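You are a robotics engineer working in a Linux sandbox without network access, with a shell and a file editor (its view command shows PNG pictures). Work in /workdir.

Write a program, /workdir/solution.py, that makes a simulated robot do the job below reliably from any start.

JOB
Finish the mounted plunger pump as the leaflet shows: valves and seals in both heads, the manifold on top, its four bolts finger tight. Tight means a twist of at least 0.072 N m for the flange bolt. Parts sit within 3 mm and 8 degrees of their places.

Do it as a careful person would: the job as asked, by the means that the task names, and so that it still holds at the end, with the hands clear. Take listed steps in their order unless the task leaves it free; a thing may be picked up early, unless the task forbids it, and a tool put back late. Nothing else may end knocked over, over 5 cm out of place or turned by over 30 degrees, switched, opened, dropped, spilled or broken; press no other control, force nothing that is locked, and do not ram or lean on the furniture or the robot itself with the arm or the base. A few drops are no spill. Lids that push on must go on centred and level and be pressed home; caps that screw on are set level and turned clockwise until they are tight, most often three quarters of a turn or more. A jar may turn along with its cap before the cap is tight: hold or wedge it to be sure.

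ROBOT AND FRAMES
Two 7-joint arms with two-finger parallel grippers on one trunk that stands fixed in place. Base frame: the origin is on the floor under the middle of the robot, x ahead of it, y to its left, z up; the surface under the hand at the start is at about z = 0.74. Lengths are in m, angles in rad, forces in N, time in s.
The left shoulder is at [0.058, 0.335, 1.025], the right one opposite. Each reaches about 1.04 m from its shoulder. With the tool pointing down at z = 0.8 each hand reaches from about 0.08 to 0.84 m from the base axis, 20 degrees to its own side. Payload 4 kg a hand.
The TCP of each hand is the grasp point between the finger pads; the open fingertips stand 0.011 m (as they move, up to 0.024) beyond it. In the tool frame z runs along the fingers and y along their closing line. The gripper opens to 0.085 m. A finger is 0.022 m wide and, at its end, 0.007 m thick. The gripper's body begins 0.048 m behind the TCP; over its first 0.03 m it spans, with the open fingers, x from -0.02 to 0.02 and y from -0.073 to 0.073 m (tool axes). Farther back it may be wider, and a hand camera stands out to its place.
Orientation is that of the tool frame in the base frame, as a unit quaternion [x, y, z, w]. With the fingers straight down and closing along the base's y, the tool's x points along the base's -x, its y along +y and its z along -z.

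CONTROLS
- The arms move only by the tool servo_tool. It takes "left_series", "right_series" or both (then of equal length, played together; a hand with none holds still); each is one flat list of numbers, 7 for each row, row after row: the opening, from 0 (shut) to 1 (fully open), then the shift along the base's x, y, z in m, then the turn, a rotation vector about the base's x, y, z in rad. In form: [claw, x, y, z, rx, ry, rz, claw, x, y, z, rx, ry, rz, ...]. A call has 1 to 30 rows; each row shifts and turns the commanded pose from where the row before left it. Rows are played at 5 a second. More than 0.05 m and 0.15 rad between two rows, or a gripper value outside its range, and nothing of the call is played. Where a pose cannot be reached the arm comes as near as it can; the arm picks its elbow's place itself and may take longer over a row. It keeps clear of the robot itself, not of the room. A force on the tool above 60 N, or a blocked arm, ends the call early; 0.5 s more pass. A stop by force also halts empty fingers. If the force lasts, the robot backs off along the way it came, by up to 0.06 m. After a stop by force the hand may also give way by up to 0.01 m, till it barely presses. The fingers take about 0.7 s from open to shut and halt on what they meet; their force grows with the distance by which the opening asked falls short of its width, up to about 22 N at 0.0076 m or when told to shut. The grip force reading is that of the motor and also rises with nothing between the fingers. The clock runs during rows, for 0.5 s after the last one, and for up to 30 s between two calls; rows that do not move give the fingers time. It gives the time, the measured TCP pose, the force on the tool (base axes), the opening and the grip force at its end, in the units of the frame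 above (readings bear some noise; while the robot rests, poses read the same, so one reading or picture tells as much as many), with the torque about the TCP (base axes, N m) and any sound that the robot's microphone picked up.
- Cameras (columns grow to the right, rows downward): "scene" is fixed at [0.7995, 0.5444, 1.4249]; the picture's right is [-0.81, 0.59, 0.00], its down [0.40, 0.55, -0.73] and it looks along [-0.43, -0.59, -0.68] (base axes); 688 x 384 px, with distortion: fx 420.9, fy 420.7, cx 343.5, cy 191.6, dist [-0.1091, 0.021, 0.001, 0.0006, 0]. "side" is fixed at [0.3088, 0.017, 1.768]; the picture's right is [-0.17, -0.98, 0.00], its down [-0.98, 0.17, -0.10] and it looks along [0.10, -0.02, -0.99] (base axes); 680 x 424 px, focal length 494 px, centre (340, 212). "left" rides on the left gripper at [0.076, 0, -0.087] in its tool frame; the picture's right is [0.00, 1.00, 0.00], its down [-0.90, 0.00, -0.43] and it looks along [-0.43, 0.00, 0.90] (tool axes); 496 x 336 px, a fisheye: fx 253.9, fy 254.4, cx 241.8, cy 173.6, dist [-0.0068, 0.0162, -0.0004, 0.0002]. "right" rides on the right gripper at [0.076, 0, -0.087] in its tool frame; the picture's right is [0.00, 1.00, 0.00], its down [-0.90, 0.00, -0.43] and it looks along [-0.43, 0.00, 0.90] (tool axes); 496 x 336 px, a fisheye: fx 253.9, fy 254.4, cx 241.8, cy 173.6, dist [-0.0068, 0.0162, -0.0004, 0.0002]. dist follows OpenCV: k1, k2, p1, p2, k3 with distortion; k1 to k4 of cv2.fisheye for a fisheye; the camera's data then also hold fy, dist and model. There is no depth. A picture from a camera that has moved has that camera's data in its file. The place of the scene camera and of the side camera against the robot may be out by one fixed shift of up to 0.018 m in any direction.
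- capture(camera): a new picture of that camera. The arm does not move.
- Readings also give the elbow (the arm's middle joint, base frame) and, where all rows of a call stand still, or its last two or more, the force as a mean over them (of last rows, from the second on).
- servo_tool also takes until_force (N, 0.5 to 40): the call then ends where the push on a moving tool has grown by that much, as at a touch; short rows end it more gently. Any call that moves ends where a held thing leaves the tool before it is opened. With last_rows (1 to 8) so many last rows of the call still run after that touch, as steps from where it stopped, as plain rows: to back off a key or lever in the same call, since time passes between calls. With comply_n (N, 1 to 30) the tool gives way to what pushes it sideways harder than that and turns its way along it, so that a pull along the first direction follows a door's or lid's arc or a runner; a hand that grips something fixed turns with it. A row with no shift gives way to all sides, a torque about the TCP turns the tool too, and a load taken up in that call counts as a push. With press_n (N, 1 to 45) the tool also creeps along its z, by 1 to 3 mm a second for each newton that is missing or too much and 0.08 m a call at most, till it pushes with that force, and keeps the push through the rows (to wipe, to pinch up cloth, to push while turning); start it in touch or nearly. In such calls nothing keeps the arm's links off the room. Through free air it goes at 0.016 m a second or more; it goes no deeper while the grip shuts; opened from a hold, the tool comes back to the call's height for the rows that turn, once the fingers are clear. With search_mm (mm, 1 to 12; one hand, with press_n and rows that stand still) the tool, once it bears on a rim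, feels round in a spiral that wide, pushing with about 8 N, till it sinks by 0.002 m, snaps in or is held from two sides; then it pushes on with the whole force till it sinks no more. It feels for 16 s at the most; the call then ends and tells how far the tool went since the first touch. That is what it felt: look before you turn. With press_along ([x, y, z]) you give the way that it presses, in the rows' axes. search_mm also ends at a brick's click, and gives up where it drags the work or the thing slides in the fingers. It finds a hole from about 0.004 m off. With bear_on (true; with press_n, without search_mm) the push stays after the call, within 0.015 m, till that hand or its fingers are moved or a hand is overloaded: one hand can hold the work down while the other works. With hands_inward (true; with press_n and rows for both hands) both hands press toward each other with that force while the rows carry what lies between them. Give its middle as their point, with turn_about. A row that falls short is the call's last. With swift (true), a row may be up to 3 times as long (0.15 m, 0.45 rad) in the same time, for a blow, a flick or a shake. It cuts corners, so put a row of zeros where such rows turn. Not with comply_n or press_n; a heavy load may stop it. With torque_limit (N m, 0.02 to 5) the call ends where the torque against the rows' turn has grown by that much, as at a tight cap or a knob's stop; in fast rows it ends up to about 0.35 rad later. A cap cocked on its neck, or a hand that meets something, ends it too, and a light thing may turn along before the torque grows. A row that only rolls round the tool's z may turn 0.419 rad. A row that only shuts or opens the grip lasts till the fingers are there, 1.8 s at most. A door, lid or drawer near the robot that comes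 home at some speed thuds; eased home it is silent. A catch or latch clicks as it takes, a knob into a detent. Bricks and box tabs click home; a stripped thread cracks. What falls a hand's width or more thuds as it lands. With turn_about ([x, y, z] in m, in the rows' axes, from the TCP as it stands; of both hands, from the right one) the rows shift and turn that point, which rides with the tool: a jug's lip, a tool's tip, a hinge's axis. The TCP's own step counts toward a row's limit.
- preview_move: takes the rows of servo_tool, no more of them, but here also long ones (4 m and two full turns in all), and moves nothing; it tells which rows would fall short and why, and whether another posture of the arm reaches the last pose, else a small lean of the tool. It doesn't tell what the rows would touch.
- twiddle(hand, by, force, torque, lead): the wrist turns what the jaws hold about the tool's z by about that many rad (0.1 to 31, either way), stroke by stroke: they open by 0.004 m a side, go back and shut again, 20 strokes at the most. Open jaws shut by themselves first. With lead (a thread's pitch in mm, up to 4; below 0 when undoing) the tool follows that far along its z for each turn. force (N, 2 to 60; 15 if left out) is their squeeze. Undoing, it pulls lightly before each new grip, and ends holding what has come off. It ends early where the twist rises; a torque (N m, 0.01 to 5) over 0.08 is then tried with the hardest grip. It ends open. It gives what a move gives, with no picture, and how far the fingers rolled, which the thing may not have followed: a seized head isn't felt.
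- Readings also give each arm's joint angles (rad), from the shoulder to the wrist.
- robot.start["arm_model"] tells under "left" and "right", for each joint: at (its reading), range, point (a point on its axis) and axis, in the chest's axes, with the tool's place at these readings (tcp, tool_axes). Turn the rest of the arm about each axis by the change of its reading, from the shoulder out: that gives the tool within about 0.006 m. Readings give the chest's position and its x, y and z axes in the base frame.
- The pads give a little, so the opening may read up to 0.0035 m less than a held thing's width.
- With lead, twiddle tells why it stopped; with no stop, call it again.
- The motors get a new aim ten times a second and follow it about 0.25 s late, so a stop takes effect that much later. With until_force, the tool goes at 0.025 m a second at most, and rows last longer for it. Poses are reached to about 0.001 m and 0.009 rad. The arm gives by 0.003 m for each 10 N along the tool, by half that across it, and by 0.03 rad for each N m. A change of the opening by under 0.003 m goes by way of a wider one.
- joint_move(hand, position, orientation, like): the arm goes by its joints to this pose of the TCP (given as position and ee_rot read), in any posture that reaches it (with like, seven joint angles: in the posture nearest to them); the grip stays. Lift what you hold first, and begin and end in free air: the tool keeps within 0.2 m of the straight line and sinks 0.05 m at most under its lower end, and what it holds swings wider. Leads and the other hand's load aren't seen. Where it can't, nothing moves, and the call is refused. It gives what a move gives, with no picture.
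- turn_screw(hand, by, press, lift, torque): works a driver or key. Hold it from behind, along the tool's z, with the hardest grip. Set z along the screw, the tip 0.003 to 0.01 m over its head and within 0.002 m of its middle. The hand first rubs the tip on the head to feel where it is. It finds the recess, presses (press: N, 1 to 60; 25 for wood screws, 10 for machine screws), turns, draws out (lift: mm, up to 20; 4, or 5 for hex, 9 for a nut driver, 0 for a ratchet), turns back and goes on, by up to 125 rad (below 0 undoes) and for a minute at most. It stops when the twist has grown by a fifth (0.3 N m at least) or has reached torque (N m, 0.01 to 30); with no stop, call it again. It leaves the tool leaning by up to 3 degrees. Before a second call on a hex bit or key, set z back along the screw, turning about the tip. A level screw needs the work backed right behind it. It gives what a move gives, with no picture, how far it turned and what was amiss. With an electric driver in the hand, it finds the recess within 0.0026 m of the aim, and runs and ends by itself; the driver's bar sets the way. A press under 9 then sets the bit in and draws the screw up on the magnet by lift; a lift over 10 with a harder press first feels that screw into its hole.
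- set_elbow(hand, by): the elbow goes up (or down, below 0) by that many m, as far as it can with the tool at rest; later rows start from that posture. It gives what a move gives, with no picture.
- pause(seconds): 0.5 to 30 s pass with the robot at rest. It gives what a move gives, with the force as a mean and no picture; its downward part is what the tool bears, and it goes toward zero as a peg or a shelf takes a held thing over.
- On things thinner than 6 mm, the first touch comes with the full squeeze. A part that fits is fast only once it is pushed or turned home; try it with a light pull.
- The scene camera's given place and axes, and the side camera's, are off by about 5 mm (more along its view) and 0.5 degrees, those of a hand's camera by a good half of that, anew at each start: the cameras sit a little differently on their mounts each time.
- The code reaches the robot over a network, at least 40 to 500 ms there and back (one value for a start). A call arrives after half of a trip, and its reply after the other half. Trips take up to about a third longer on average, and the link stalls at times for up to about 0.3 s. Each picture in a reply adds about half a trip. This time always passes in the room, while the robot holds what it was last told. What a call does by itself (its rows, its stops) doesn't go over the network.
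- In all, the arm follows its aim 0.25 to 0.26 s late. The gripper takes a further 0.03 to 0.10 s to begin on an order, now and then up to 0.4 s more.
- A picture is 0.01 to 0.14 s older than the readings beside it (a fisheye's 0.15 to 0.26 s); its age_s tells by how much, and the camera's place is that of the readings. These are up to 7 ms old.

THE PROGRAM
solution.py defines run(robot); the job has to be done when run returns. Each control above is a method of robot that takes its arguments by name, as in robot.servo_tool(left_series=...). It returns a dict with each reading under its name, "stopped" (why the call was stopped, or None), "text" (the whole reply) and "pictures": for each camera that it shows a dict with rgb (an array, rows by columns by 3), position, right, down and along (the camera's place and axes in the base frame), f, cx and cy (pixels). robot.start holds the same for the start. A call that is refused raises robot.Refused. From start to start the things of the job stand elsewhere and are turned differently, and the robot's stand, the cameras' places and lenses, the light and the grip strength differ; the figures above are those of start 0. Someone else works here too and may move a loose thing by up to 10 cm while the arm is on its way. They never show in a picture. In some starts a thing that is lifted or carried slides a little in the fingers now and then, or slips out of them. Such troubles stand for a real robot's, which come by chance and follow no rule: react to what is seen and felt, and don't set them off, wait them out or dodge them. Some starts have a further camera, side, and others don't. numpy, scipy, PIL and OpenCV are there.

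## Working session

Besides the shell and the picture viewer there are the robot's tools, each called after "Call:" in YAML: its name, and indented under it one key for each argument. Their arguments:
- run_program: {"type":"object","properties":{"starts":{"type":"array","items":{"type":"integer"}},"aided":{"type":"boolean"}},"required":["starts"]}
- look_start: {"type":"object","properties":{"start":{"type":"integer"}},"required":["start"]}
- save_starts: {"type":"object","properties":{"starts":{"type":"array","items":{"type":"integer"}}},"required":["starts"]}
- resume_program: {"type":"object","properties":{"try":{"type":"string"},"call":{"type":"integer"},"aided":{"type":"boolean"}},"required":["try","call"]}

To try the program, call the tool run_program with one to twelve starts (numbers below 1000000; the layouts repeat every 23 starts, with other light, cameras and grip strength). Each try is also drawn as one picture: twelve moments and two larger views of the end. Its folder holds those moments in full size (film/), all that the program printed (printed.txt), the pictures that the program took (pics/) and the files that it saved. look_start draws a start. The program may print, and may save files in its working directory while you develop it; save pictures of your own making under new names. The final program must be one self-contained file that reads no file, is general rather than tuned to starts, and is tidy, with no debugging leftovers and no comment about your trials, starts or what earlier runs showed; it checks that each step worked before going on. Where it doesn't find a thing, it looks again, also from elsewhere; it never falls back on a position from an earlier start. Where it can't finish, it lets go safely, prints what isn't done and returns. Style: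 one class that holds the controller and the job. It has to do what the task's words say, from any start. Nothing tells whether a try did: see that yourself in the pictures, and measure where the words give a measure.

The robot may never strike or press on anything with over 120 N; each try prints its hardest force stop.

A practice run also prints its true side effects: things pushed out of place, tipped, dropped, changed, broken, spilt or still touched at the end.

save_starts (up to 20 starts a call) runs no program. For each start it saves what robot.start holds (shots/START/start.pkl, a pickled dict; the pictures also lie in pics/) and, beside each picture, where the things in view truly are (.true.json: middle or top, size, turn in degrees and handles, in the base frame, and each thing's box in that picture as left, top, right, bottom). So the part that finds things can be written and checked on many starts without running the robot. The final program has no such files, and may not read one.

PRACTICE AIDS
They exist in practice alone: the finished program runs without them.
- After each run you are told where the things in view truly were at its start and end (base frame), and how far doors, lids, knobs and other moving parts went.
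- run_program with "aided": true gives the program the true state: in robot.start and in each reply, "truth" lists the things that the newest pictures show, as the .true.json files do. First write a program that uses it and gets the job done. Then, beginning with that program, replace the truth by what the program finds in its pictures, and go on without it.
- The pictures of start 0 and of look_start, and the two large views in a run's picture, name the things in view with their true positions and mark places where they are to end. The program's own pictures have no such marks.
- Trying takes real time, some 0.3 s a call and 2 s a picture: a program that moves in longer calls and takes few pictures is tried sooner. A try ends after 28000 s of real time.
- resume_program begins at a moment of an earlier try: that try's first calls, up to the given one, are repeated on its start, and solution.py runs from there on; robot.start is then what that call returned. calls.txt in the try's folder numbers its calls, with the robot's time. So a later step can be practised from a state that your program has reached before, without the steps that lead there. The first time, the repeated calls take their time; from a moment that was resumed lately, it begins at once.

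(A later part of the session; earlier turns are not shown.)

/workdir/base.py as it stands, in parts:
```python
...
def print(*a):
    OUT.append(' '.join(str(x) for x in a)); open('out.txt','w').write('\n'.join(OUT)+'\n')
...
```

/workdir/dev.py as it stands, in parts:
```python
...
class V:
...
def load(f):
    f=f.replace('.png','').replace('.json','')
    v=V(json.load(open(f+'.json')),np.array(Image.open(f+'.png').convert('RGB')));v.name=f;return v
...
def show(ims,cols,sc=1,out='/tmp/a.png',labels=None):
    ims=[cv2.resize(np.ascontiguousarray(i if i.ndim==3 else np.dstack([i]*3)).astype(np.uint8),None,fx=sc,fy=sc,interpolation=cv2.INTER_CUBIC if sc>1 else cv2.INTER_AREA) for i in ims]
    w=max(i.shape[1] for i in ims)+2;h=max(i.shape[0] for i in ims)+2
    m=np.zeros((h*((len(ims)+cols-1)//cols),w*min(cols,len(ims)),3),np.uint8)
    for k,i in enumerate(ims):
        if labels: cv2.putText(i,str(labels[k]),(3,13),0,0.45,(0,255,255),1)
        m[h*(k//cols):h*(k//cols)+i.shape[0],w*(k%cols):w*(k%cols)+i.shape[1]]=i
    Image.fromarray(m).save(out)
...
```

Call:
run_program:
  starts: [0,23,46,69]
  aided: true

```text
start 0: the program ran to its end; ended at 435 s after 191 calls; force stops 0; side effects: none; picture: runs/008_start0/film.png
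truly, at the start (base frame, m): blue suction valve middle [0.551, 0.252, 0.75], turned 137.0 degrees; white delivery valve middle [0.609, 0.136, 0.75], turned -57.0 degrees; black port seal middle [0.47, 0.291, 0.753], turned -95.0 degrees; blue suction valve middle [0.306, 0.046, 0.75], turned -126.0 degrees; white delivery valve middle [0.354, 0.091, 0.75], turned 103.0 degrees; black port seal middle [0.474, 0.337, 0.753], turned -95.0 degrees; delivery manifold middle [0.335, -0.169, 0.764], turned -95.0 degrees; flange bolt middle [0.527, -0.221, 0.761], turned 31.0 degrees; flange bolt middle [0.634, -0.093, 0.761], turned 6.0 degrees; flange bolt middle [0.655, -0.04, 0.761], turned 166.0 degrees; flange bolt middle [0.49, -0.155, 0.761], turned -121.0 degrees; drilled bolt block middle [0.455, -0.25, 0.754], turned -90.0 degrees; red valve dish middle [0.432, 0.317, 0.746], turned -95.0 degrees; pump leaflet middle [0.81, -0.043, 0.873], turned -91.0 degrees
truly, at the end (base frame, m): blue suction valve middle [0.525, 0.171, 0.803], turned 81.0 degrees; white delivery valve middle [0.525, -0.071, 0.822], turned -66.0 degrees; black port seal middle [0.524, 0.171, 0.823], turned -79.0 degrees; blue suction valve middle [0.525, -0.071, 0.803], turned -103.0 degrees; white delivery valve middle [0.525, 0.171, 0.822], turned 119.0 degrees; black port seal middle [0.526, -0.071, 0.823], turned -80.0 degrees; delivery manifold middle [0.525, 0.033, 0.845], turned -90.0 degrees; flange bolt middle [0.498, -0.071, 0.841], turned 135.0 degrees; flange bolt middle [0.634, -0.093, 0.761], turned 6.0 degrees; flange bolt middle [0.552, -0.071, 0.833], turned 132.0 degrees; flange bolt middle [0.49, -0.155, 0.761], turned -121.0 degrees; drilled bolt block middle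 [0.455, -0.25, 0.754], turned -90.0 degrees; red valve dish middle [0.432, 0.317, 0.746], turned -95.0 degrees; pump leaflet middle [0.81, -0.043, 0.873], turned -91.0 degrees

start 23: the program ran to its end; ended at 454 s after 213 calls; force stops 0; side effects: none; picture: runs/008_start23/film.png
truly, at the start (base frame, m): blue suction valve middle [0.552, 0.252, 0.75], turned 137.0 degrees; white delivery valve middle [0.609, 0.136, 0.75], turned -58.0 degrees; black port seal middle [0.47, 0.291, 0.753], turned -95.0 degrees; blue suction valve middle [0.306, 0.046, 0.75], turned -126.0 degrees; white delivery valve middle [0.354, 0.091, 0.75], turned 103.0 degrees; black port seal middle [0.474, 0.336, 0.753], turned -95.0 degrees; delivery manifold middle [0.335, -0.17, 0.764], turned -95.0 degrees; flange bolt middle [0.527, -0.222, 0.761], turned 31.0 degrees; flange bolt middle [0.634, -0.094, 0.761], turned 6.0 degrees; flange bolt middle [0.655, -0.04, 0.761], turned 166.0 degrees; flange bolt middle [0.49, -0.155, 0.761], turned -121.0 degrees; red valve dish middle [0.433, 0.317, 0.746], turned -95.0 degrees; drilled bolt block middle [0.455, -0.25, 0.754], turned -90.0 degrees
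truly, at the end (base frame, m): blue suction valve middle [0.525, 0.171, 0.803], turned 87.0 degrees; white delivery valve middle [0.525, -0.071, 0.822], turned -62.0 degrees; black port seal middle [0.524, 0.174, 0.831], turned -99.0 degrees; blue suction valve middle [0.525, -0.071, 0.803], turned -105.0 degrees; white delivery valve middle [0.524, 0.169, 0.825], turned 114.0 degrees; black port seal middle [0.525, -0.07, 0.823], turned -79.0 degrees; delivery manifold middle [0.524, 0.032, 0.85], turned -90.0 degrees; flange bolt middle [0.498, -0.071, 0.834], turned -72.0 degrees; flange bolt middle [0.634, -0.094, 0.761], turned 6.0 degrees; flange bolt middle [0.552, -0.071, 0.841], turned -110.0 degrees; flange bolt middle [0.49, -0.155, 0.761], turned -121.0 degrees; red valve dish middle [0.433, 0.317, 0.746], turned -95.0 degrees; pump leaflet middle [0.81, -0.043, 0.873], turned -91.0 degrees; drilled bolt block middle [0.455, -0.25, 0.754], turned -90.0 degrees

start 46: the program ran to its end; ended at 296 s after 202 calls; force stops 0; side effects: none; picture: runs/008_start46/film.png
truly, at the start (base frame, m): blue suction valve middle [0.551, 0.252, 0.75], turned 137.0 degrees; white delivery valve middle [0.609, 0.136, 0.75], turned -57.0 degrees; black port seal middle [0.47, 0.291, 0.753], turned -95.0 degrees; blue suction valve middle [0.306, 0.046, 0.75], turned -126.0 degrees; white delivery valve middle [0.354, 0.091, 0.75], turned 103.0 degrees; black port seal middle [0.474, 0.337, 0.753], turned -95.0 degrees; delivery manifold middle [0.335, -0.169, 0.764], turned -95.0 degrees; flange bolt middle [0.527, -0.221, 0.761], turned 31.0 degrees; flange bolt middle [0.634, -0.093, 0.761], turned 6.0 degrees; flange bolt middle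 [0.655, -0.04, 0.761], turned 166.0 degrees; flange bolt middle [0.49, -0.155, 0.761], turned -121.0 degrees; drilled bolt block middle [0.455, -0.25, 0.754], turned -90.0 degrees; red valve dish middle [0.432, 0.317, 0.746], turned -95.0 degrees
truly, at the end (base frame, m): white delivery valve middle [0.525, -0.071, 0.822], turned -56.0 degrees; black port seal middle [0.525, 0.172, 0.823], turned -78.0 degrees; blue suction valve middle [0.525, -0.071, 0.803], turned -101.0 degrees; white delivery valve middle [0.525, 0.171, 0.822], turned 140.0 degrees; black port seal middle [0.525, -0.071, 0.823], turned -77.0 degrees; delivery manifold middle [0.524, 0.033, 0.845], turned -90.0 degrees; flange bolt middle [0.43, -0.101, 0.745], turned 141.0 degrees; flange bolt middle [0.634, -0.093, 0.761], turned 6.0 degrees; flange bolt middle [0.552, -0.071, 0.841], turned -100.0 degrees; flange bolt middle [0.49, -0.155, 0.761], turned -121.0 degrees; red valve dish middle [0.432, 0.317, 0.746], turned -95.0 degrees; pump leaflet middle [0.81, -0.043, 0.873], turned -91.0 degrees; drilled bolt block middle [0.455, -0.25, 0.754], turned -90.0 degrees

start 69: the program ran to its end; ended at 612 s after 203 calls; force stops 0; side effects: none; picture: runs/008_start69/film.png
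truly, at the start (base frame, m): blue suction valve middle [0.552, 0.252, 0.75], turned 137.0 degrees; white delivery valve middle [0.609, 0.136, 0.75], turned -58.0 degrees; black port seal middle [0.47, 0.291, 0.753], turned -95.0 degrees; blue suction valve middle [0.306, 0.046, 0.75], turned -126.0 degrees; white delivery valve middle [0.354, 0.091, 0.75], turned 103.0 degrees; black port seal middle [0.474, 0.336, 0.753], turned -95.0 degrees; delivery manifold middle [0.335, -0.17, 0.764], turned -95.0 degrees; flange bolt middle [0.527, -0.222, 0.761], turned 31.0 degrees; flange bolt middle [0.634, -0.094, 0.761], turned 6.0 degrees; flange bolt middle [0.655, -0.04, 0.761], turned 166.0 degrees; flange bolt middle [0.49, -0.155, 0.761], turned -121.0 degrees; drilled bolt block middle [0.455, -0.25, 0.754], turned -90.0 degrees; red valve dish middle [0.433, 0.317, 0.746], turned -95.0 degrees
truly, at the end (base frame, m): white delivery valve middle [0.525, -0.071, 0.822], turned -75.0 degrees; black port seal middle [0.524, 0.17, 0.823], turned -76.0 degrees; blue suction valve middle [0.525, -0.071, 0.803], turned -105.0 degrees; white delivery valve middle [0.525, 0.171, 0.822], turned 164.0 degrees; black port seal middle [0.525, -0.071, 0.823], turned -80.0 degrees; delivery manifold middle [0.524, 0.032, 0.845], turned -90.0 degrees; flange bolt middle [0.498, -0.071, 0.833], turned -54.0 degrees; flange bolt middle [0.634, -0.094, 0.761], turned 6.0 degrees; flange bolt middle [0.552, -0.071, 0.833], turned 135.0 degrees; flange bolt middle [0.49, -0.155, 0.761], turned -121.0 degrees; drilled bolt block middle [0.455, -0.25, 0.754], turned -90.0 degrees; pump leaflet middle [0.81, -0.043, 0.873], turned -91.0 degrees; red valve dish middle [0.433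, 0.317, 0.746], turned -95.0 degrees
```

```bash
cd /workdir; sed -e 's/     truth/  ~/; s/ T \[[^]]*\]//' runs/008_start0/out.txt | cut -c1-420 | awk '/^  ~/{printf "%s",$0; next}{printf "\n%s",$0}'
```

```text
variant 2 [-0.0012  0.0012  0.    ]
== blue  ~ blue [0.551, 0.252, 0.75] yaw 137.0 tilt 0 [0.74, 0.76]
grip t 8.8 p [0.5509, 0.2515, 0.7768] F [-0.4, -0.6, -0.7] w 0.0147 g 22.0 stop 
(1, array([-0.3,  0. , -0.6]))  ~ blue [0.524, 0.172, 0.833] yaw 86.0 tilt 1 [0.822, 0.843]
touch t 17.0 p [0.524, 0.1714, 0.8483] F [0.4, -0.7, 0.3] w 0.0147 g 21.6 stop stopped in row 13   ~ blue [0.525, 0.172, 0.822] yaw 86.0 tilt 1 [0.811, 0.832]  ~ blue [0.525, 0.171, 0.803] yaw 82.0 tilt 0 [0.793, 0.813]
== blue  ~ blue [0.306, 0.046, 0.75] yaw -126.0 tilt 0 [0.74, 0.76]
grip t 28.8 p [0.3057, 0.0455, 0.7756] F [-0.6, -0.2, 0.1] w 0.0149 g 21.8 stop 
(6, array([ 0.2, -1. ,  0.7]))  ~ blue [0.525, -0.07, 0.833] yaw -109.0 tilt 1 [0.823, 0.843]
touch t 42.2 p [0.5244, -0.0704, 0.8467] F [0.2, -0.2, 0.2] w 0.0149 g 21.9 stop stopped in row 14   ~ blue [0.525, -0.07, 0.821] yaw -109.0 tilt 1 [0.811, 0.832]  ~ blue [0.525, -0.071, 0.803] yaw -102.0 tilt 0 [0.793, 0.813]
== white  ~ white [0.354, 0.091, 0.75] yaw 103.0 tilt 0 [0.74, 0.759]
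grip t 51.4 p [0.3544, 0.0902, 0.7751] F [0.2, 0.4, 1.4] w 0.0168 g 21.9 stop 
(6, array([-0.1,  0.7,  0.1]))  ~ white [0.523, 0.171, 0.833] yaw 120.0 tilt 0 [0.824, 0.843]
touch t 62.8 p [0.5243, 0.1712, 0.8556] F [0.7, -0.2, 0.5] w 0.0168 g 22.2 stop stopped in row 5 (  ~ white [0.523, 0.171, 0.83] yaw 120.0 tilt 0 [0.82, 0.839]  ~ white [0.527, 0.171, 0.826] yaw 120.0 tilt 23 [0.813, 0.839]
== white  ~ white [0.609, 0.136, 0.75] yaw -57.0 tilt 0 [0.74, 0.759]
grip t 73.5 p [0.6093, 0.1353, 0.7755] F [0.5, 0.2, 1.2] w 0.0168 g 21.6 stop 
(6, array([0.3, 0. , 0.3]))  ~ white [0.525, -0.071, 0.833] yaw -69.0 tilt 1 [0.824, 0.843]
touch t 86.7 p [0.5242, -0.0708, 0.8537] F [0.8, 0.5, 0.2] w 0.0168 g 21.9 stop stopped in row 7 (  ~ white [0.525, -0.071, 0.828] yaw -69.0 tilt 1 [0.819, 0.838]  ~ white [0.525, -0.071, 0.822] yaw -66.0 tilt 0 [0.813, 0.832]
== seal  ~ seal [0.47, 0.291, 0.753] yaw -95.0 tilt 0 [0.751, 0.756]
grip t 99.2 p [0.4708, 0.2898, 0.7736] F [0.0, -0.4, 0.2] w 0.0254 g 21.8 stop 
(2, array([ 0. , -0.2, -0.2]))  ~ seal [0.523, 0.172, 0.841] yaw -79.0 tilt 6 [0.837, 0.845]
touch t 106.9 p [0.5239, 0.1733, 0.8552] F [0.2, 0.1, -1.0] w 0.0254 g 21.7 stop stopped in row 7 (  ~ seal [0.523, 0.173, 0.837] yaw -79.0 tilt 6 [0.833, 0.841]
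search t 123.9 p [0.5247, 0.1711, 0.8451] F [0.1, -0.5, 0.5] w 0.0254 g 21.6 stop stopped in row 3 (
   | the left tool went since the first touch: [0.0, -0.0021, -0.0093] / stopped in row 3 (left hand): it sank and bears again, or is held from two sides; the commanded pose is now the measured one  ~ seal [0.524, 0.171, 0.827] yaw -79.0 tilt 6 [0.823, 0.831]  ~ seal [0.525, 0.171, 0.823] yaw -79.0 tilt 0 [0.821, 0.826]
== seal  ~ seal [0.474, 0.336, 0.753] yaw -95.0 tilt 0 [0.751, 0.756]
grip t 134.3 p [0.474, 0.3363, 0.7746] F [0.0, 0.6, 0.4] w 0.0249 g 21.7 stop 
(4, array([-0.2,  0. , -0.5]))  ~ seal [0.525, -0.071, 0.84] yaw -79.0 tilt 1 [0.837, 0.843]
touch t 148.6 p [0.5247, -0.071, 0.8451] F [0.5, -0.1, 1.1] w 0.0249 g 21.8 stop stopped in row 16   ~ seal [0.525, -0.071, 0.825] yaw -79.0 tilt 1 [0.823, 0.828]  ~ seal [0.525, -0.071, 0.823] yaw -79.0 tilt 0 [0.821, 0.826]
== manifold  ~ manif [0.335, -0.169, 0.764] yaw -95.0 tilt 0 [0.74, 0.788]
empty t 166.0 p [0.3349, -0.1737, 0.7704] F [0.4, 0.9, -0.7] w 0.0424 g 0.0 stop 
grip t 167.4 p [0.335, -0.1734, 0.7702] F [-0.7, 1.3, 1.7] w 0.015 g 21.9 stop 
lifted t 171.5 p [0.3356, -0.1736, 0.7805] F [-0.1, 0.1, -4.3] w 0.015 g 21.6 stop 
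(6, array([-0.4, -0.9,  0.1]))  ~ manif [0.525, 0.035, 0.859] yaw -90.0 tilt 0 [0.835, 0.883]
touch t 185.7 p [0.5251, 0.0303, 0.8563] F [-0.7, 0.3, -3.0] w 0.015 g 21.4 stop stopped in row 11   ~ manif [0.525, 0.034, 0.85] yaw -90.0 tilt 0 [0.826, 0.874]
press t 187.9 p [0.5252, 0.0302, 0.8562] F [-0.9, -1.3, 2.1] w 0.015 g 21.8 stop 
   |   ~ manif [0.525, 0.034, 0.85] yaw -90.0 tilt 0 [0.826, 0.874]  ~ manif [0.525, 0.032, 0.845] yaw -89.0 tilt 0 [0.821, 0.869]  ~ seal [0.524, 0.171, 0.823] yaw -79.0 tilt 0 [0.821, 0.826]  ~ white [0.524, 0.171, 0.823] yaw 119.0 tilt 2 [0.813, 0.833]  ~ seal [0.526, -0.071, 0.823] yaw -80.0 tilt 0 [0.821, 0.826]  ~ white [0.525, -0.071, 0.822] yaw -66.0 tilt 0 [0.813, 0.832]
== bolt  ~ bolt [0.527, -0.221, 0.761] yaw 31.0 tilt 0 [0.74, 0.782]
grip t 202.8 p [0.5275, -0.222, 0.7968] F [1.3, 0.3, -0.4] w 0.0133 g 21.7 stop   ~ bolt [0.528, -0.221, 0.761] yaw 31.0 tilt 1 [0.74, 0.783]
(6, array([-1. , -0.7,  0.1]))  ~ bolt [0.498, -0.07, 0.871] yaw 29.0 tilt 1 [0.85, 0.893]
touch t 214.6 p [0.4986, -0.071, 0.8997] F [-0.2, -0.3, -0.4] w 0.0133 g 21.9 stop stopped in row 6 (  ~ bolt [0.498, -0.07, 0.864] yaw 29.0 tilt 1 [0.843, 0.885]
twiddle t 237.8 p [0.4987, -0.07, 0.8955] F [0.8, 0.1, -0.3] w 0.0 g 17.7 stop the grip shut on n
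   | fingers rolled: 4.538 / strokes: 2 / stopped: the grip shut on nothing  ~ bolt [0.498, -0.071, 0.841] yaw 135.0 tilt 0 [0.819, 0.862]
twiddle t 240.4 p [0.4987, -0.07, 0.8954] F [-1.3, -0.6, 0.7] w 0.0 g 17.5 stop the jaws are shut,
   | fingers rolled: 0.0 / strokes: 0 / stopped: the jaws are shut, and hold nothing  ~ bolt [0.498, -0.071, 0.841] yaw 135.0 tilt 0 [0.819, 0.862]
twiddle t 243.0 p [0.4987, -0.07, 0.8954] F [0.5, -0.4, 0.3] w 0.0 g 18.1 stop the jaws are shut,
   | fingers rolled: 0.0 / strokes: 0 / stopped: the jaws are shut, and hold nothing  ~ bolt [0.498, -0.071, 0.841] yaw 135.0 tilt 0 [0.819, 0.862]
== bolt  ~ bolt [0.655, -0.04, 0.761] yaw 166.0 tilt 0 [0.74, 0.782]
grip t 252.3 p [0.6554, -0.0403, 0.7978] F [0.3, -0.4, 0.5] w 0.0133 g 21.6 stop   ~ bolt [0.655, -0.04, 0.761] yaw 166.0 tilt 0 [0.74, 0.783]
(3, array([-0.1,  0.2,  0.7]))  ~ bolt [0.551, -0.071, 0.87] yaw 149.0 tilt 0 [0.848, 0.891]
touch t 263.0 p [0.5523, -0.0712, 0.8774] F [0.0, 1.5, 0.9] w 0.0133 g 21.5 stop stopped in row 17   ~ bolt [0.552, -0.071, 0.841] yaw 149.0 tilt 0 [0.819, 0.862]
twiddle t 325.4 p [0.5514, -0.0708, 0.8743] F [-0.4, 0.9, 0.6] w 0.0199 g 0.0 stop 
   | fingers rolled: 16.93 / strokes: 6  ~ bolt [0.552, -0.071, 0.837] yaw -100.0 tilt 0 [0.816, 0.859]
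twiddle t 395.7 p [0.5521, -0.0709, 0.8714] F [-0.5, 0.2, -0.7] w 0.0199 g 0.1 stop 
   | fingers rolled: 15.708 / strokes: 6  ~ bolt [0.552, -0.071, 0.834] yaw 80.0 tilt 0 [0.813, 0.855]
twiddle t 432.9 p [0.5523, -0.0713, 0.8714] F [0.0, 0.4, 0.7] w 0.0199 g 0.1 stop the twist at the w
   | fingers rolled: 5.166 / strokes: 4 / stopped: the twist at the wrist rose to the torque asked for  ~ bolt [0.552, -0.071, 0.833] yaw 132.0 tilt 0 [0.812, 0.854]
```

```bash
cd /workdir; for s in 23 46 69; do echo; echo "#### $s"; sed -e 's/     truth/  ~/; s/ T \[[^]]*\]//; s/ F \[[^]]*\]//; s/ yaw [-0-9.]*//; s/stop stopped in/</; s/ g [0-9.]*//' runs/008_start$s/out.txt | awk '/^  ~/{printf "%s",$0; next}{printf "\n%s",$0}' | awk '/variant|MOVED/{print} /== white/{f=1} f' | grep -v "^grip.*w 0.01[46]\|^empty\|^lifted\|^(\|^==\|^twiddle" | sed -e 's/the commanded pose is now the measured one//; s/\] \[/ /; s/ \[0\.[0-9]*, 0\.[0-9]*\]//g' | cut -c1-300; done
```

```text
#### 23
variant 1 [0.     0.0015 0.    ]
touch t 64.5 p [0.5241, 0.1731, 0.8562] w 0.0167 < row 5 (  ~ white [0.525, 0.173, 0.83] tilt 0  ~ white [0.525, 0.168, 0.826] tilt 31
touch t 88.4 p [0.5246, -0.0707, 0.8533] w 0.0168 < row 6 (  ~ white [0.525, -0.071, 0.827] tilt 1  ~ white [0.525, -0.071, 0.822] tilt 0
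grip t 100.2 p [0.4689, 0.2909, 0.7738] w 0.0252 stop 
touch t 110.4 p [0.5247, 0.1717, 0.8568] w 0.0252 < row 4 (  ~ seal [0.526, 0.172, 0.837] tilt 1
search t 114.7 p [0.5233, 0.1725, 0.8572] w 0.0252 < row 3 (
   | the left tool went since the first touch: [-0.0015, 0.0008, 0.0006] / stopped in row 3 (left hand): it sank and bears again, or is held from two sides;   ~ seal [0.524, 0.172, 0.838] tilt 0  ~ seal [0.525, 0.172, 0.833] tilt 39
grip t 125.6 p [0.4747, 0.3369, 0.7735] w 0.0253 stop 
touch t 138.1 p [0.5235, -0.0709, 0.8528] w 0.0253 < row 8 (  ~ seal [0.523, -0.071, 0.834] tilt 5
search t 143.4 p [0.5251, -0.0701, 0.8448] w 0.0253 < row 3 (
   | the left tool went since the first touch: [0.0011, 0.0003, -0.0076] / stopped in row 3 (left hand): it sank and bears again, or is held from two sides;   ~ seal [0.525, -0.07, 0.826] tilt 5  ~ seal [0.525, -0.07, 0.823] tilt 0
touch t 177.8 p [0.5251, 0.0288, 0.8577] w 0.0144 < row 10   ~ manif [0.525, 0.033, 0.852] tilt 2
press t 179.9 p [0.5251, 0.029, 0.856] w 0.0144 stop 
   |   ~ manif [0.525, 0.033, 0.85] tilt 3  ~ manif [0.525, 0.033, 0.85] tilt 3  ~ seal [0.524, 0.174, 0.832] tilt 46  ~ white [0.525, 0.169, 0.826] tilt 27  ~ seal [0.525, -0.07, 0.823] tilt 0  ~ white [0.525, -0.071, 0.822] tilt 0
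grip t 198.6 p [0.5275, -0.2218, 0.7969] w 0.0134 stop   ~ bolt [0.527, -0.221, 0.761] tilt 0
touch t 212.2 p [0.4982, -0.0707, 0.8789] w 0.0127 < row 17   ~ bolt [0.498, -0.071, 0.843] tilt 0
   | fingers rolled: 17.104 / strokes: 6  ~ bolt [0.498, -0.071, 0.838] tilt 0
   | fingers rolled: 15.708 / strokes: 6  ~ bolt [0.498, -0.071, 0.835] tilt 0
   | fingers rolled: 6.65 / strokes: 6 / stopped: it turns too hard, or the strokes slip, at about 0.36 N m  ~ bolt [0.498, -0.071, 0.834] tilt 0
grip t 412.3 p [0.6543, -0.0403, 0.7975] w 0.0133 stop   ~ bolt [0.655, -0.041, 0.761] tilt 2
touch t 424.5 p [0.5529, -0.0701, 0.9021] w 0.0133 < row 4 (  ~ bolt [0.553, -0.07, 0.866] tilt 1
   | fingers rolled: 4.363 / strokes: 2 / stopped: the grip shut on nothing  ~ bolt [0.552, -0.071, 0.841] tilt 0
   | fingers rolled: 0.0 / strokes: 0 / stopped: the jaws are shut, and hold nothing  ~ bolt [0.552, -0.071, 0.841] tilt 0
   | fingers rolled: 0.0 / strokes: 0 / stopped: the jaws are shut, and hold nothing  ~ bolt [0.552, -0.071, 0.841] tilt 0

#### 46
variant 1 [0.     0.0015 0.    ]
touch t 70.8 p [0.5252, 0.1718, 0.8537] w 0.0169 < row 7 (  ~ white [0.525, 0.172, 0.829] tilt 0  ~ white [0.525, 0.171, 0.822] tilt 0
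grip t 80.6 p [0.6093, 0.1361, 0.7762] w 0.017 stop 
touch t 88.6 p [0.525, -0.0703, 0.8543] w 0.017 < row 6 (  ~ white [0.525, -0.07, 0.828] tilt 0  ~ white [0.525, -0.071, 0.822] tilt 0
grip t 101.2 p [0.4701, 0.2911, 0.7745] w 0.025 stop 
touch t 109.3 p [0.5248, 0.1718, 0.8519] w 0.025 < row 10   ~ seal [0.525, 0.172, 0.833] tilt 0
search t 116.8 p [0.5262, 0.1714, 0.845] w 0.025 < row 3 (
   | the left tool went since the first touch: [0.0007, -0.0006, 0.0] / stopped in row 3 (left hand): it sank and bears again, or is held from two sides;   ~ seal [0.526, 0.171, 0.826] tilt 1  ~ seal [0.525, 0.172, 0.823] tilt 0
grip t 128.2 p [0.4739, 0.3364, 0.774] w 0.0249 stop 
touch t 142.9 p [0.5249, -0.0712, 0.845] w 0.0249 < row 16   ~ seal [0.525, -0.071, 0.826] tilt 2  ~ seal [0.525, -0.072, 0.823] tilt 0
touch t 180.5 p [0.5255, 0.0306, 0.8568] w 0.0147 < row 12   ~ manif [0.526, 0.034, 0.849] tilt 3
press t 182.6 p [0.5259, 0.0308, 0.856] w 0.0147 stop 
   |   ~ manif [0.526, 0.034, 0.848] tilt 2  ~ manif [0.526, 0.034, 0.848] tilt 1  ~ seal [0.525, 0.172, 0.823] tilt 0  ~ white [0.525, 0.172, 0.823] tilt 2  ~ seal [0.525, -0.072, 0.824] tilt 3  ~ white [0.525, -0.071, 0.823] tilt 1
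grip t 205.0 p [0.5284, -0.2227, 0.7976] w 0.013 stop   ~ bolt [0.528, -0.221, 0.761] tilt 1
touch t 216.6 p [0.4981, -0.071, 0.9056] w 0.0133 < row 2 (  ~ bolt [0.496, -0.076, 0.866] tilt 18
   | fingers rolled: 4.538 / strokes: 2 / stopped: the grip shut on nothing  ~ bolt [0.43, -0.101, 0.745] tilt 85
   | fingers rolled: 0.0 / strokes: 0 / stopped: the jaws are shut, and hold nothing  ~ bolt [0.43, -0.101, 0.745] tilt 85
   | fingers rolled: 0.0 / strokes: 0 / stopped: the jaws are shut, and hold nothing  ~ bolt [0.43, -0.101, 0.745] tilt 85
grip t 256.8 p [0.6547, -0.04, 0.7971] w 0.0125 stop   ~ bolt [0.655, -0.04, 0.761] tilt 1
touch t 266.3 p [0.5521, -0.0712, 0.9008] w 0.0125 < row 5 (  ~ bolt [0.552, -0.071, 0.865] tilt 1
   | fingers rolled: 4.363 / strokes: 2 / stopped: the grip shut on nothing  ~ bolt [0.552, -0.071, 0.841] tilt 0
   | fingers rolled: 0.0 / strokes: 0 / stopped: the jaws are shut, and hold nothing  ~ bolt [0.552, -0.071, 0.841] tilt 0
   | fingers rolled: 0.0 / strokes: 0 / stopped: the jaws are shut, and hold nothing  ~ bolt [0.552, -0.071, 0.841] tilt 0

#### 69
variant 2 [-0.0012  0.0012  0.    ]
touch t 66.1 p [0.5244, 0.1713, 0.8537] w 0.0165 < row 8 (  ~ white [0.525, 0.171, 0.828] tilt 1  ~ white [0.525, 0.171, 0.822] tilt 0
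grip t 77.1 p [0.6086, 0.1352, 0.7746] w 0.017 stop 
touch t 87.5 p [0.5242, -0.0711, 0.8531] w 0.017 < row 9 (  ~ white [0.526, -0.071, 0.829] tilt 1  ~ white [0.523, -0.072, 0.826] tilt 18
grip t 98.8 p [0.4697, 0.2901, 0.774] w 0.025 stop 
touch t 110.7 p [0.5239, 0.1716, 0.8519] w 0.025 < row 10   ~ seal [0.524, 0.172, 0.833] tilt 2
search t 129.4 p [0.5238, 0.1702, 0.845] w 0.025 stop 
   | the left tool went since the first touch: [-0.0003, -0.0012, 0.0001]  ~ seal [0.524, 0.17, 0.826] tilt 2  ~ seal [0.525, 0.17, 0.823] tilt 0
grip t 141.2 p [0.4742, 0.3371, 0.7745] w 0.0247 stop 
touch t 152.4 p [0.5245, -0.0712, 0.8563] w 0.0247 < row 4 (  ~ seal [0.525, -0.071, 0.836] tilt 3
search t 159.9 p [0.5243, -0.0719, 0.8452] w 0.0247 < row 3 (
   | the left tool went since the first touch: [-0.0004, 0.0, -0.0102] / stopped in row 3 (left hand): it sank and bears again, or is held from two sides;   ~ seal [0.524, -0.072, 0.825] tilt 3  ~ seal [0.525, -0.071, 0.823] tilt 0
touch t 195.9 p [0.5238, 0.0304, 0.8572] w 0.0145 < row 11   ~ manif [0.524, 0.035, 0.85] tilt 0
press t 198.0 p [0.5246, 0.0304, 0.8567] w 0.0145 stop 
   |   ~ manif [0.524, 0.035, 0.85] tilt 0  ~ manif [0.524, 0.034, 0.85] tilt 0  ~ seal [0.524, 0.17, 0.824] tilt 0  ~ white [0.525, 0.171, 0.822] tilt 0  ~ seal [0.525, -0.071, 0.824] tilt 0  ~ white [0.525, -0.071, 0.822] tilt 0
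grip t 216.5 p [0.5273, -0.2221, 0.7968] w 0.0132 stop   ~ bolt [0.527, -0.222, 0.761] tilt 0
touch t 225.6 p [0.4982, -0.0718, 0.8762] w 0.0129 < row 18   ~ bolt [0.498, -0.071, 0.842] tilt 0
   | fingers rolled: 17.104 / strokes: 6  ~ bolt [0.498, -0.071, 0.838] tilt 0
   | fingers rolled: 15.708 / strokes: 6  ~ bolt [0.498, -0.071, 0.834] tilt 0
   | fingers rolled: 6.528 / strokes: 6 / stopped: it turns too hard, or the strokes slip, at about 0.48 N m  ~ bolt [0.498, -0.071, 0.833] tilt 0
grip t 424.8 p [0.6549, -0.0401, 0.797] w 0.0128 stop   ~ bolt [0.655, -0.04, 0.761] tilt 0
touch t 439.8 p [0.552, -0.0706, 0.8767] w 0.0128 < row 16   ~ bolt [0.552, -0.071, 0.841] tilt 0
   | fingers rolled: 16.93 / strokes: 6  ~ bolt [0.552, -0.071, 0.837] tilt 0
   | fingers rolled: 15.708 / strokes: 6  ~ bolt [0.552, -0.071, 0.834] tilt 0
   | fingers rolled: 5.166 / strokes: 4 / stopped: the twist at the wrist rose to the torque asked for  ~ bolt [0.552, -0.071, 0.833] tilt 0
```

```bash
cd /workdir; for s in 0 23 46 69; do echo "#### $s"; grep -A1 "^(" runs/008_start$s/out.txt | grep truth | sed 's/ *truth //; s/ yaw [-0-9.]*//' | awk '{printf "%s %s %s %s t%s; ",$1,$2,$3,$4,$6}'; echo; grep "^empty\|^lifted" runs/008_start$s/out.txt | cut -c1-100; done
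cat >> dev.py <<'E'
def ll(run):
    out=[]
    for e in pickle.load(open(f'runs/{run}/log.pkl','rb')):
        v=V(e['pic']);v.name=e['name'];v.cam=e['cam'];v.st=e['st'];v.d=e['pic'];out.append(v)
    return out
E
python3 - <<'E'
from dev import *
ims=[];lab=[]
for s in(46,69):
    L=[v for v in ll(f'008_start{s}') if v.name in('bolt before','bolt grip','bolt over','bolt in')]
    for v in L: ims.append(v.rgb[150:260,205:285]);lab.append(v.name[5:])
show(ims,8,2.8,labels=lab)
E
```

```text
#### 0
blue [0.524, 0.172, 0.833] t1; blue [0.525, -0.07, 0.833] t1; white [0.523, 0.171, 0.833] t0; white [0.525, -0.071, 0.833] t1; seal [0.523, 0.172, 0.841] t6; seal [0.525, -0.071, 0.84] t1; manif [0.525, 0.035, 0.859] t0; bolt [0.498, -0.07, 0.871] t1; bolt [0.551, -0.071, 0.87] t0; 
empty t 166.0 p [0.3349, -0.1737, 0.7704] F [0.4, 0.9, -0.7] T [0.0, -0.02, -0.02] w 0.0424 g 0.0 st
lifted t 171.5 p [0.3356, -0.1736, 0.7805] F [-0.1, 0.1, -4.3] T [0.08, 0.03, 0.0] w 0.015 g 21.6 st
#### 23
blue [0.525, 0.172, 0.834] t1; blue [0.526, -0.07, 0.832] t0; white [0.525, 0.172, 0.833] t0; white [0.525, -0.07, 0.833] t1; seal [0.527, 0.172, 0.839] t1; seal [0.525, -0.071, 0.839] t5; manif [0.526, 0.035, 0.859] t1; bolt [0.499, -0.069, 0.872] t0; bolt [0.553, -0.071, 0.87] t2; 
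empty t 163.2 p [0.3352, -0.1735, 0.7699] F [0.7, 0.4, 1.1] T [0.01, 0.02, 0.04] w 0.0424 g 0.0 stop
lifted t 168.5 p [0.3352, -0.173, 0.7803] F [0.1, -0.2, -4.9] T [0.06, -0.01, 0.03] w 0.0144 g 38.7 
#### 46
blue [0.525, 0.171, 0.833] t0; blue [0.525, -0.07, 0.834] t1; white [0.525, 0.172, 0.833] t0; white [0.525, -0.071, 0.833] t0; seal [0.525, 0.172, 0.84] t0; seal [0.525, -0.072, 0.84] t2; manif [0.526, 0.034, 0.857] t2; bolt [0.496, -0.076, 0.866] t18; bolt [0.553, -0.072, 0.871] t1; 
empty t 161.9 p [0.3357, -0.1737, 0.7701] F [0.2, 1.4, -0.1] T [0.0, 0.01, -0.02] w 0.0423 g 0.0 sto
lifted t 167.4 p [0.3354, -0.1731, 0.779] F [-0.1, 0.9, -4.0] T [0.11, 0.01, 0.0] w 0.0147 g 23.9 st
#### 69
blue [0.524, 0.172, 0.834] t0; blue [0.524, -0.071, 0.834] t1; white [0.524, 0.172, 0.835] t1; white [0.526, -0.07, 0.835] t1; seal [0.524, 0.171, 0.84] t2; seal [0.524, -0.071, 0.838] t3; manif [0.525, 0.035, 0.858] t1; bolt [0.498, -0.07, 0.872] t0; bolt [0.552, -0.072, 0.87] t1; 
empty t 179.4 p [0.335, -0.1738, 0.7707] F [-0.6, 0.5, 0.4] T [0.01, -0.01, 0.01] w 0.0423 g 0.0 sto
lifted t 184.8 p [0.3349, -0.1743, 0.7799] F [-0.8, -0.5, -3.8] T [0.05, 0.0, 0.0] w 0.0145 g 43.5 s
```

View /tmp/a.png

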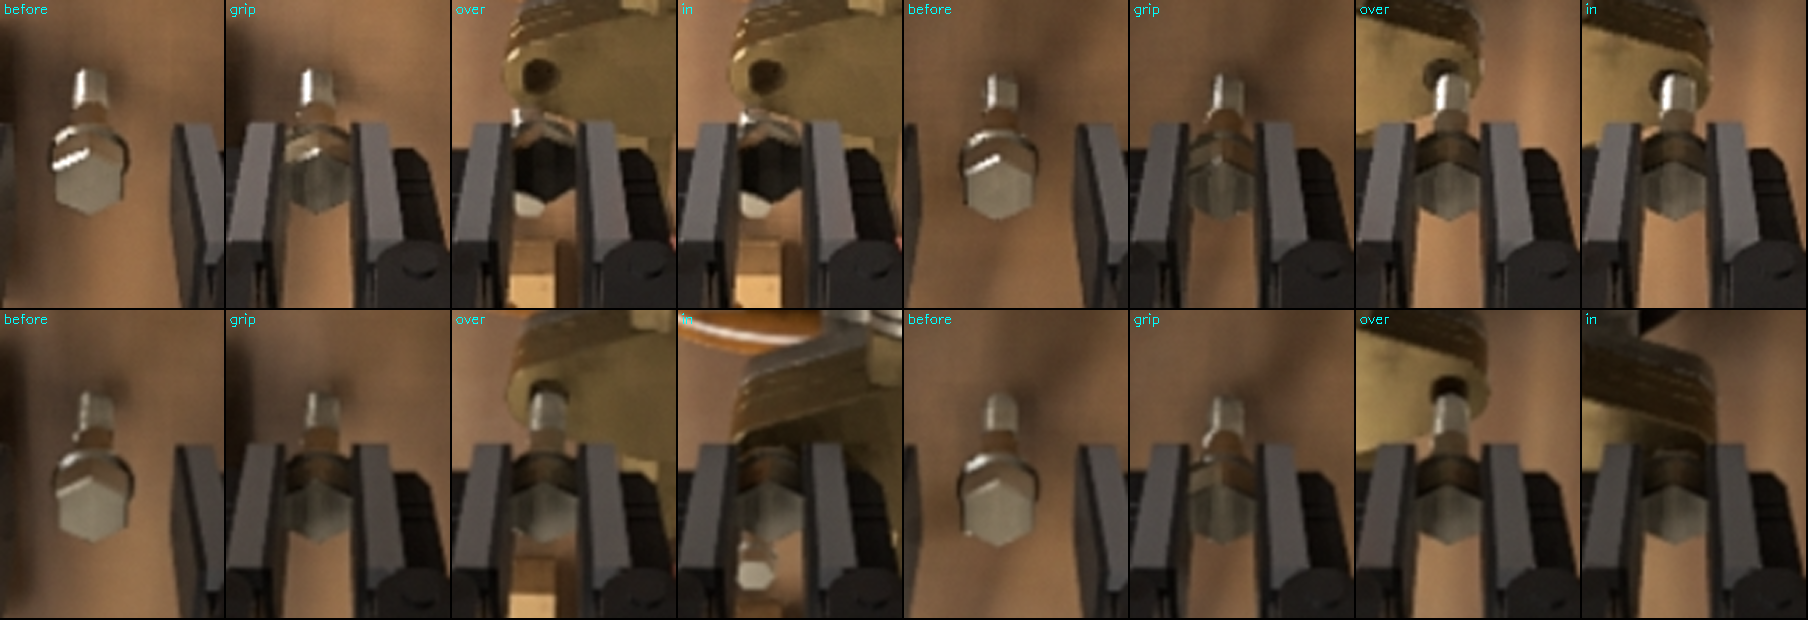

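```bash
cd /workdir; python3 - <<'E'
from dev import *
np.set_printoptions(suppress=True,linewidth=150)
a=np.arcsin(0.43);N=np.array([[0,-np.cos(a),-np.sin(a)],[1,0,0],[0,-np.sin(a),np.cos(a)]])
for run in('008_start0','008_start23','007_start1'):
  L=ll(run)
  for h in('left','right'):
    P=[];Q=[];P2=[]
    for v in L:
        if v.cam==h:
            R=Rot.from_quat(v.st[h+'_ee_rot']).as_matrix();P.append(R.T@(v.p-v.st[h+'_position']));Q.append(Rot.from_matrix(R.T@v.R@N.T).as_rotvec())
            P2.append(N@v.R.T@(v.p-v.st[h+'_position']))
    P=np.array(P)*1e3;Q=np.array(Q)*1e3;P2=np.array(P2)*1e3
    print(run,h,len(P),P.mean(0).round(2),P.std(0).round(2),'rot',Q.mean(0).round(1),Q.std(0).round(1),'viaCam',P2.mean(0).round(2),P2.std(0).round(2))
L=ll('008_start0')
for v in L[:14]:
    h='left';R=Rot.from_quat(v.st[h+'_ee_rot']).as_matrix()
    print(v.name,(N@v.R.T@(v.p-v.st[h+'_position'])*1e3).round(1),(Rot.from_matrix(R.T@v.R@N.T).as_rotvec()*1e3).round(1),v.st[h+'_position'],v.d['age_s'])
E
```

```text
008_start0 left 25 [ 76.22  -0.62 -86.44] [0.32 0.31 0.35] rot [0.1 0.3 1. ] [0.8 1.5 0.9] viaCam [ 76.24  -0.7  -86.42] [0.27 0.25 0.38]
008_start0 right 23 [ 75.99   0.15 -86.68] [0.36 0.36 0.25] rot [ 0.  -1.   0.9] [0.8 1.2 1.1] viaCam [ 75.91   0.09 -86.76] [0.39 0.31 0.23]
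008_start23 left 26 [ 75.73   0.28 -86.37] [0.19 0.32 0.23] rot [-0.3 -0.4 -0.3] [1.1 0.9 0.8] viaCam [ 75.69   0.32 -86.4 ] [0.15 0.28 0.21]
008_start23 right 23 [ 76.69   0.11 -86.72] [0.3  0.35 0.26] rot [-0.2 -0.3  0.5] [0.6 1.2 1.2] viaCam [ 76.66   0.08 -86.75] [0.31 0.32 0.24]
007_start1 left 9 [ 76.72   0.53 -86.43] [0.26 0.27 0.25] rot [ 0.7 -0.2 -0.9] [0.7 0.7 0.8] viaCam [ 76.7    0.54 -86.45] [0.24 0.28 0.26]
007_start1 right 9 [ 76.12   0.53 -85.6 ] [0.4  0.15 0.26] rot [ 0.4 -0.4 -1.5] [0.5 1.2 0.5] viaCam [ 76.08   0.61 -85.63] [0.33 0.16 0.25]
 [ 76.5  -0.2 -86.5] [ 0.9 -1.3  2.4] [0.5509, 0.2515, 0.9005] 0.175
blue over [ 76.6  -0.3 -85.9] [-0.5  0.7  2.4] [0.524, 0.1718, 0.8596] 0.177
blue touch [ 76.3  -0.3 -86.1] [-0.1 -1.3  1.9] [0.524, 0.1714, 0.8483] 0.184
blue after [ 75.9  -0.6 -86.1] [-0.2  0.1  1.9] [0.5232, 0.173, 0.8985] 0.162
 [ 75.7  -0.3 -87.1] [ 2.3 -2.4  1.5] [0.3058, 0.0461, 0.8998] 0.181
blue over [ 76.1  -1.  -86.8] [-0.2 -0.2  0.7] [0.5244, -0.0698, 0.8583] 0.166
blue touch [ 76.2  -0.6 -86.4] [-0.   0.6  0.6] [0.5244, -0.0704, 0.8467] 0.186
blue after [ 76.3  -0.9 -86.9] [ 0.2 -0.7  1.5] [0.5244, -0.0698, 0.8962] 0.184
 [ 76.2  -0.6 -85.6] [-0.4  4.5 -0.7] [0.3553, 0.0893, 0.9006] 0.18
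white over [ 76.3  -0.7 -86.4] [0.7 2.  0.1] [0.5238, 0.1711, 0.8589] 0.164
white touch [ 76.3  -0.4 -86.4] [0.9 0.1 0.1] [0.5243, 0.1712, 0.8556] 0.163
white after [ 76.4  -1.1 -86.2] [0.4 1.2 0.4] [0.5243, 0.1719, 0.9053] 0.158
 [ 76.5  -0.8 -86.5] [ 0.6 -2.9  1.9] [0.6082, 0.1353, 0.8989] 0.171
white over [ 76.5  -0.8 -86.7] [-0.1  0.8 -0.4] [0.5243, -0.0708, 0.8587] 0.186
```

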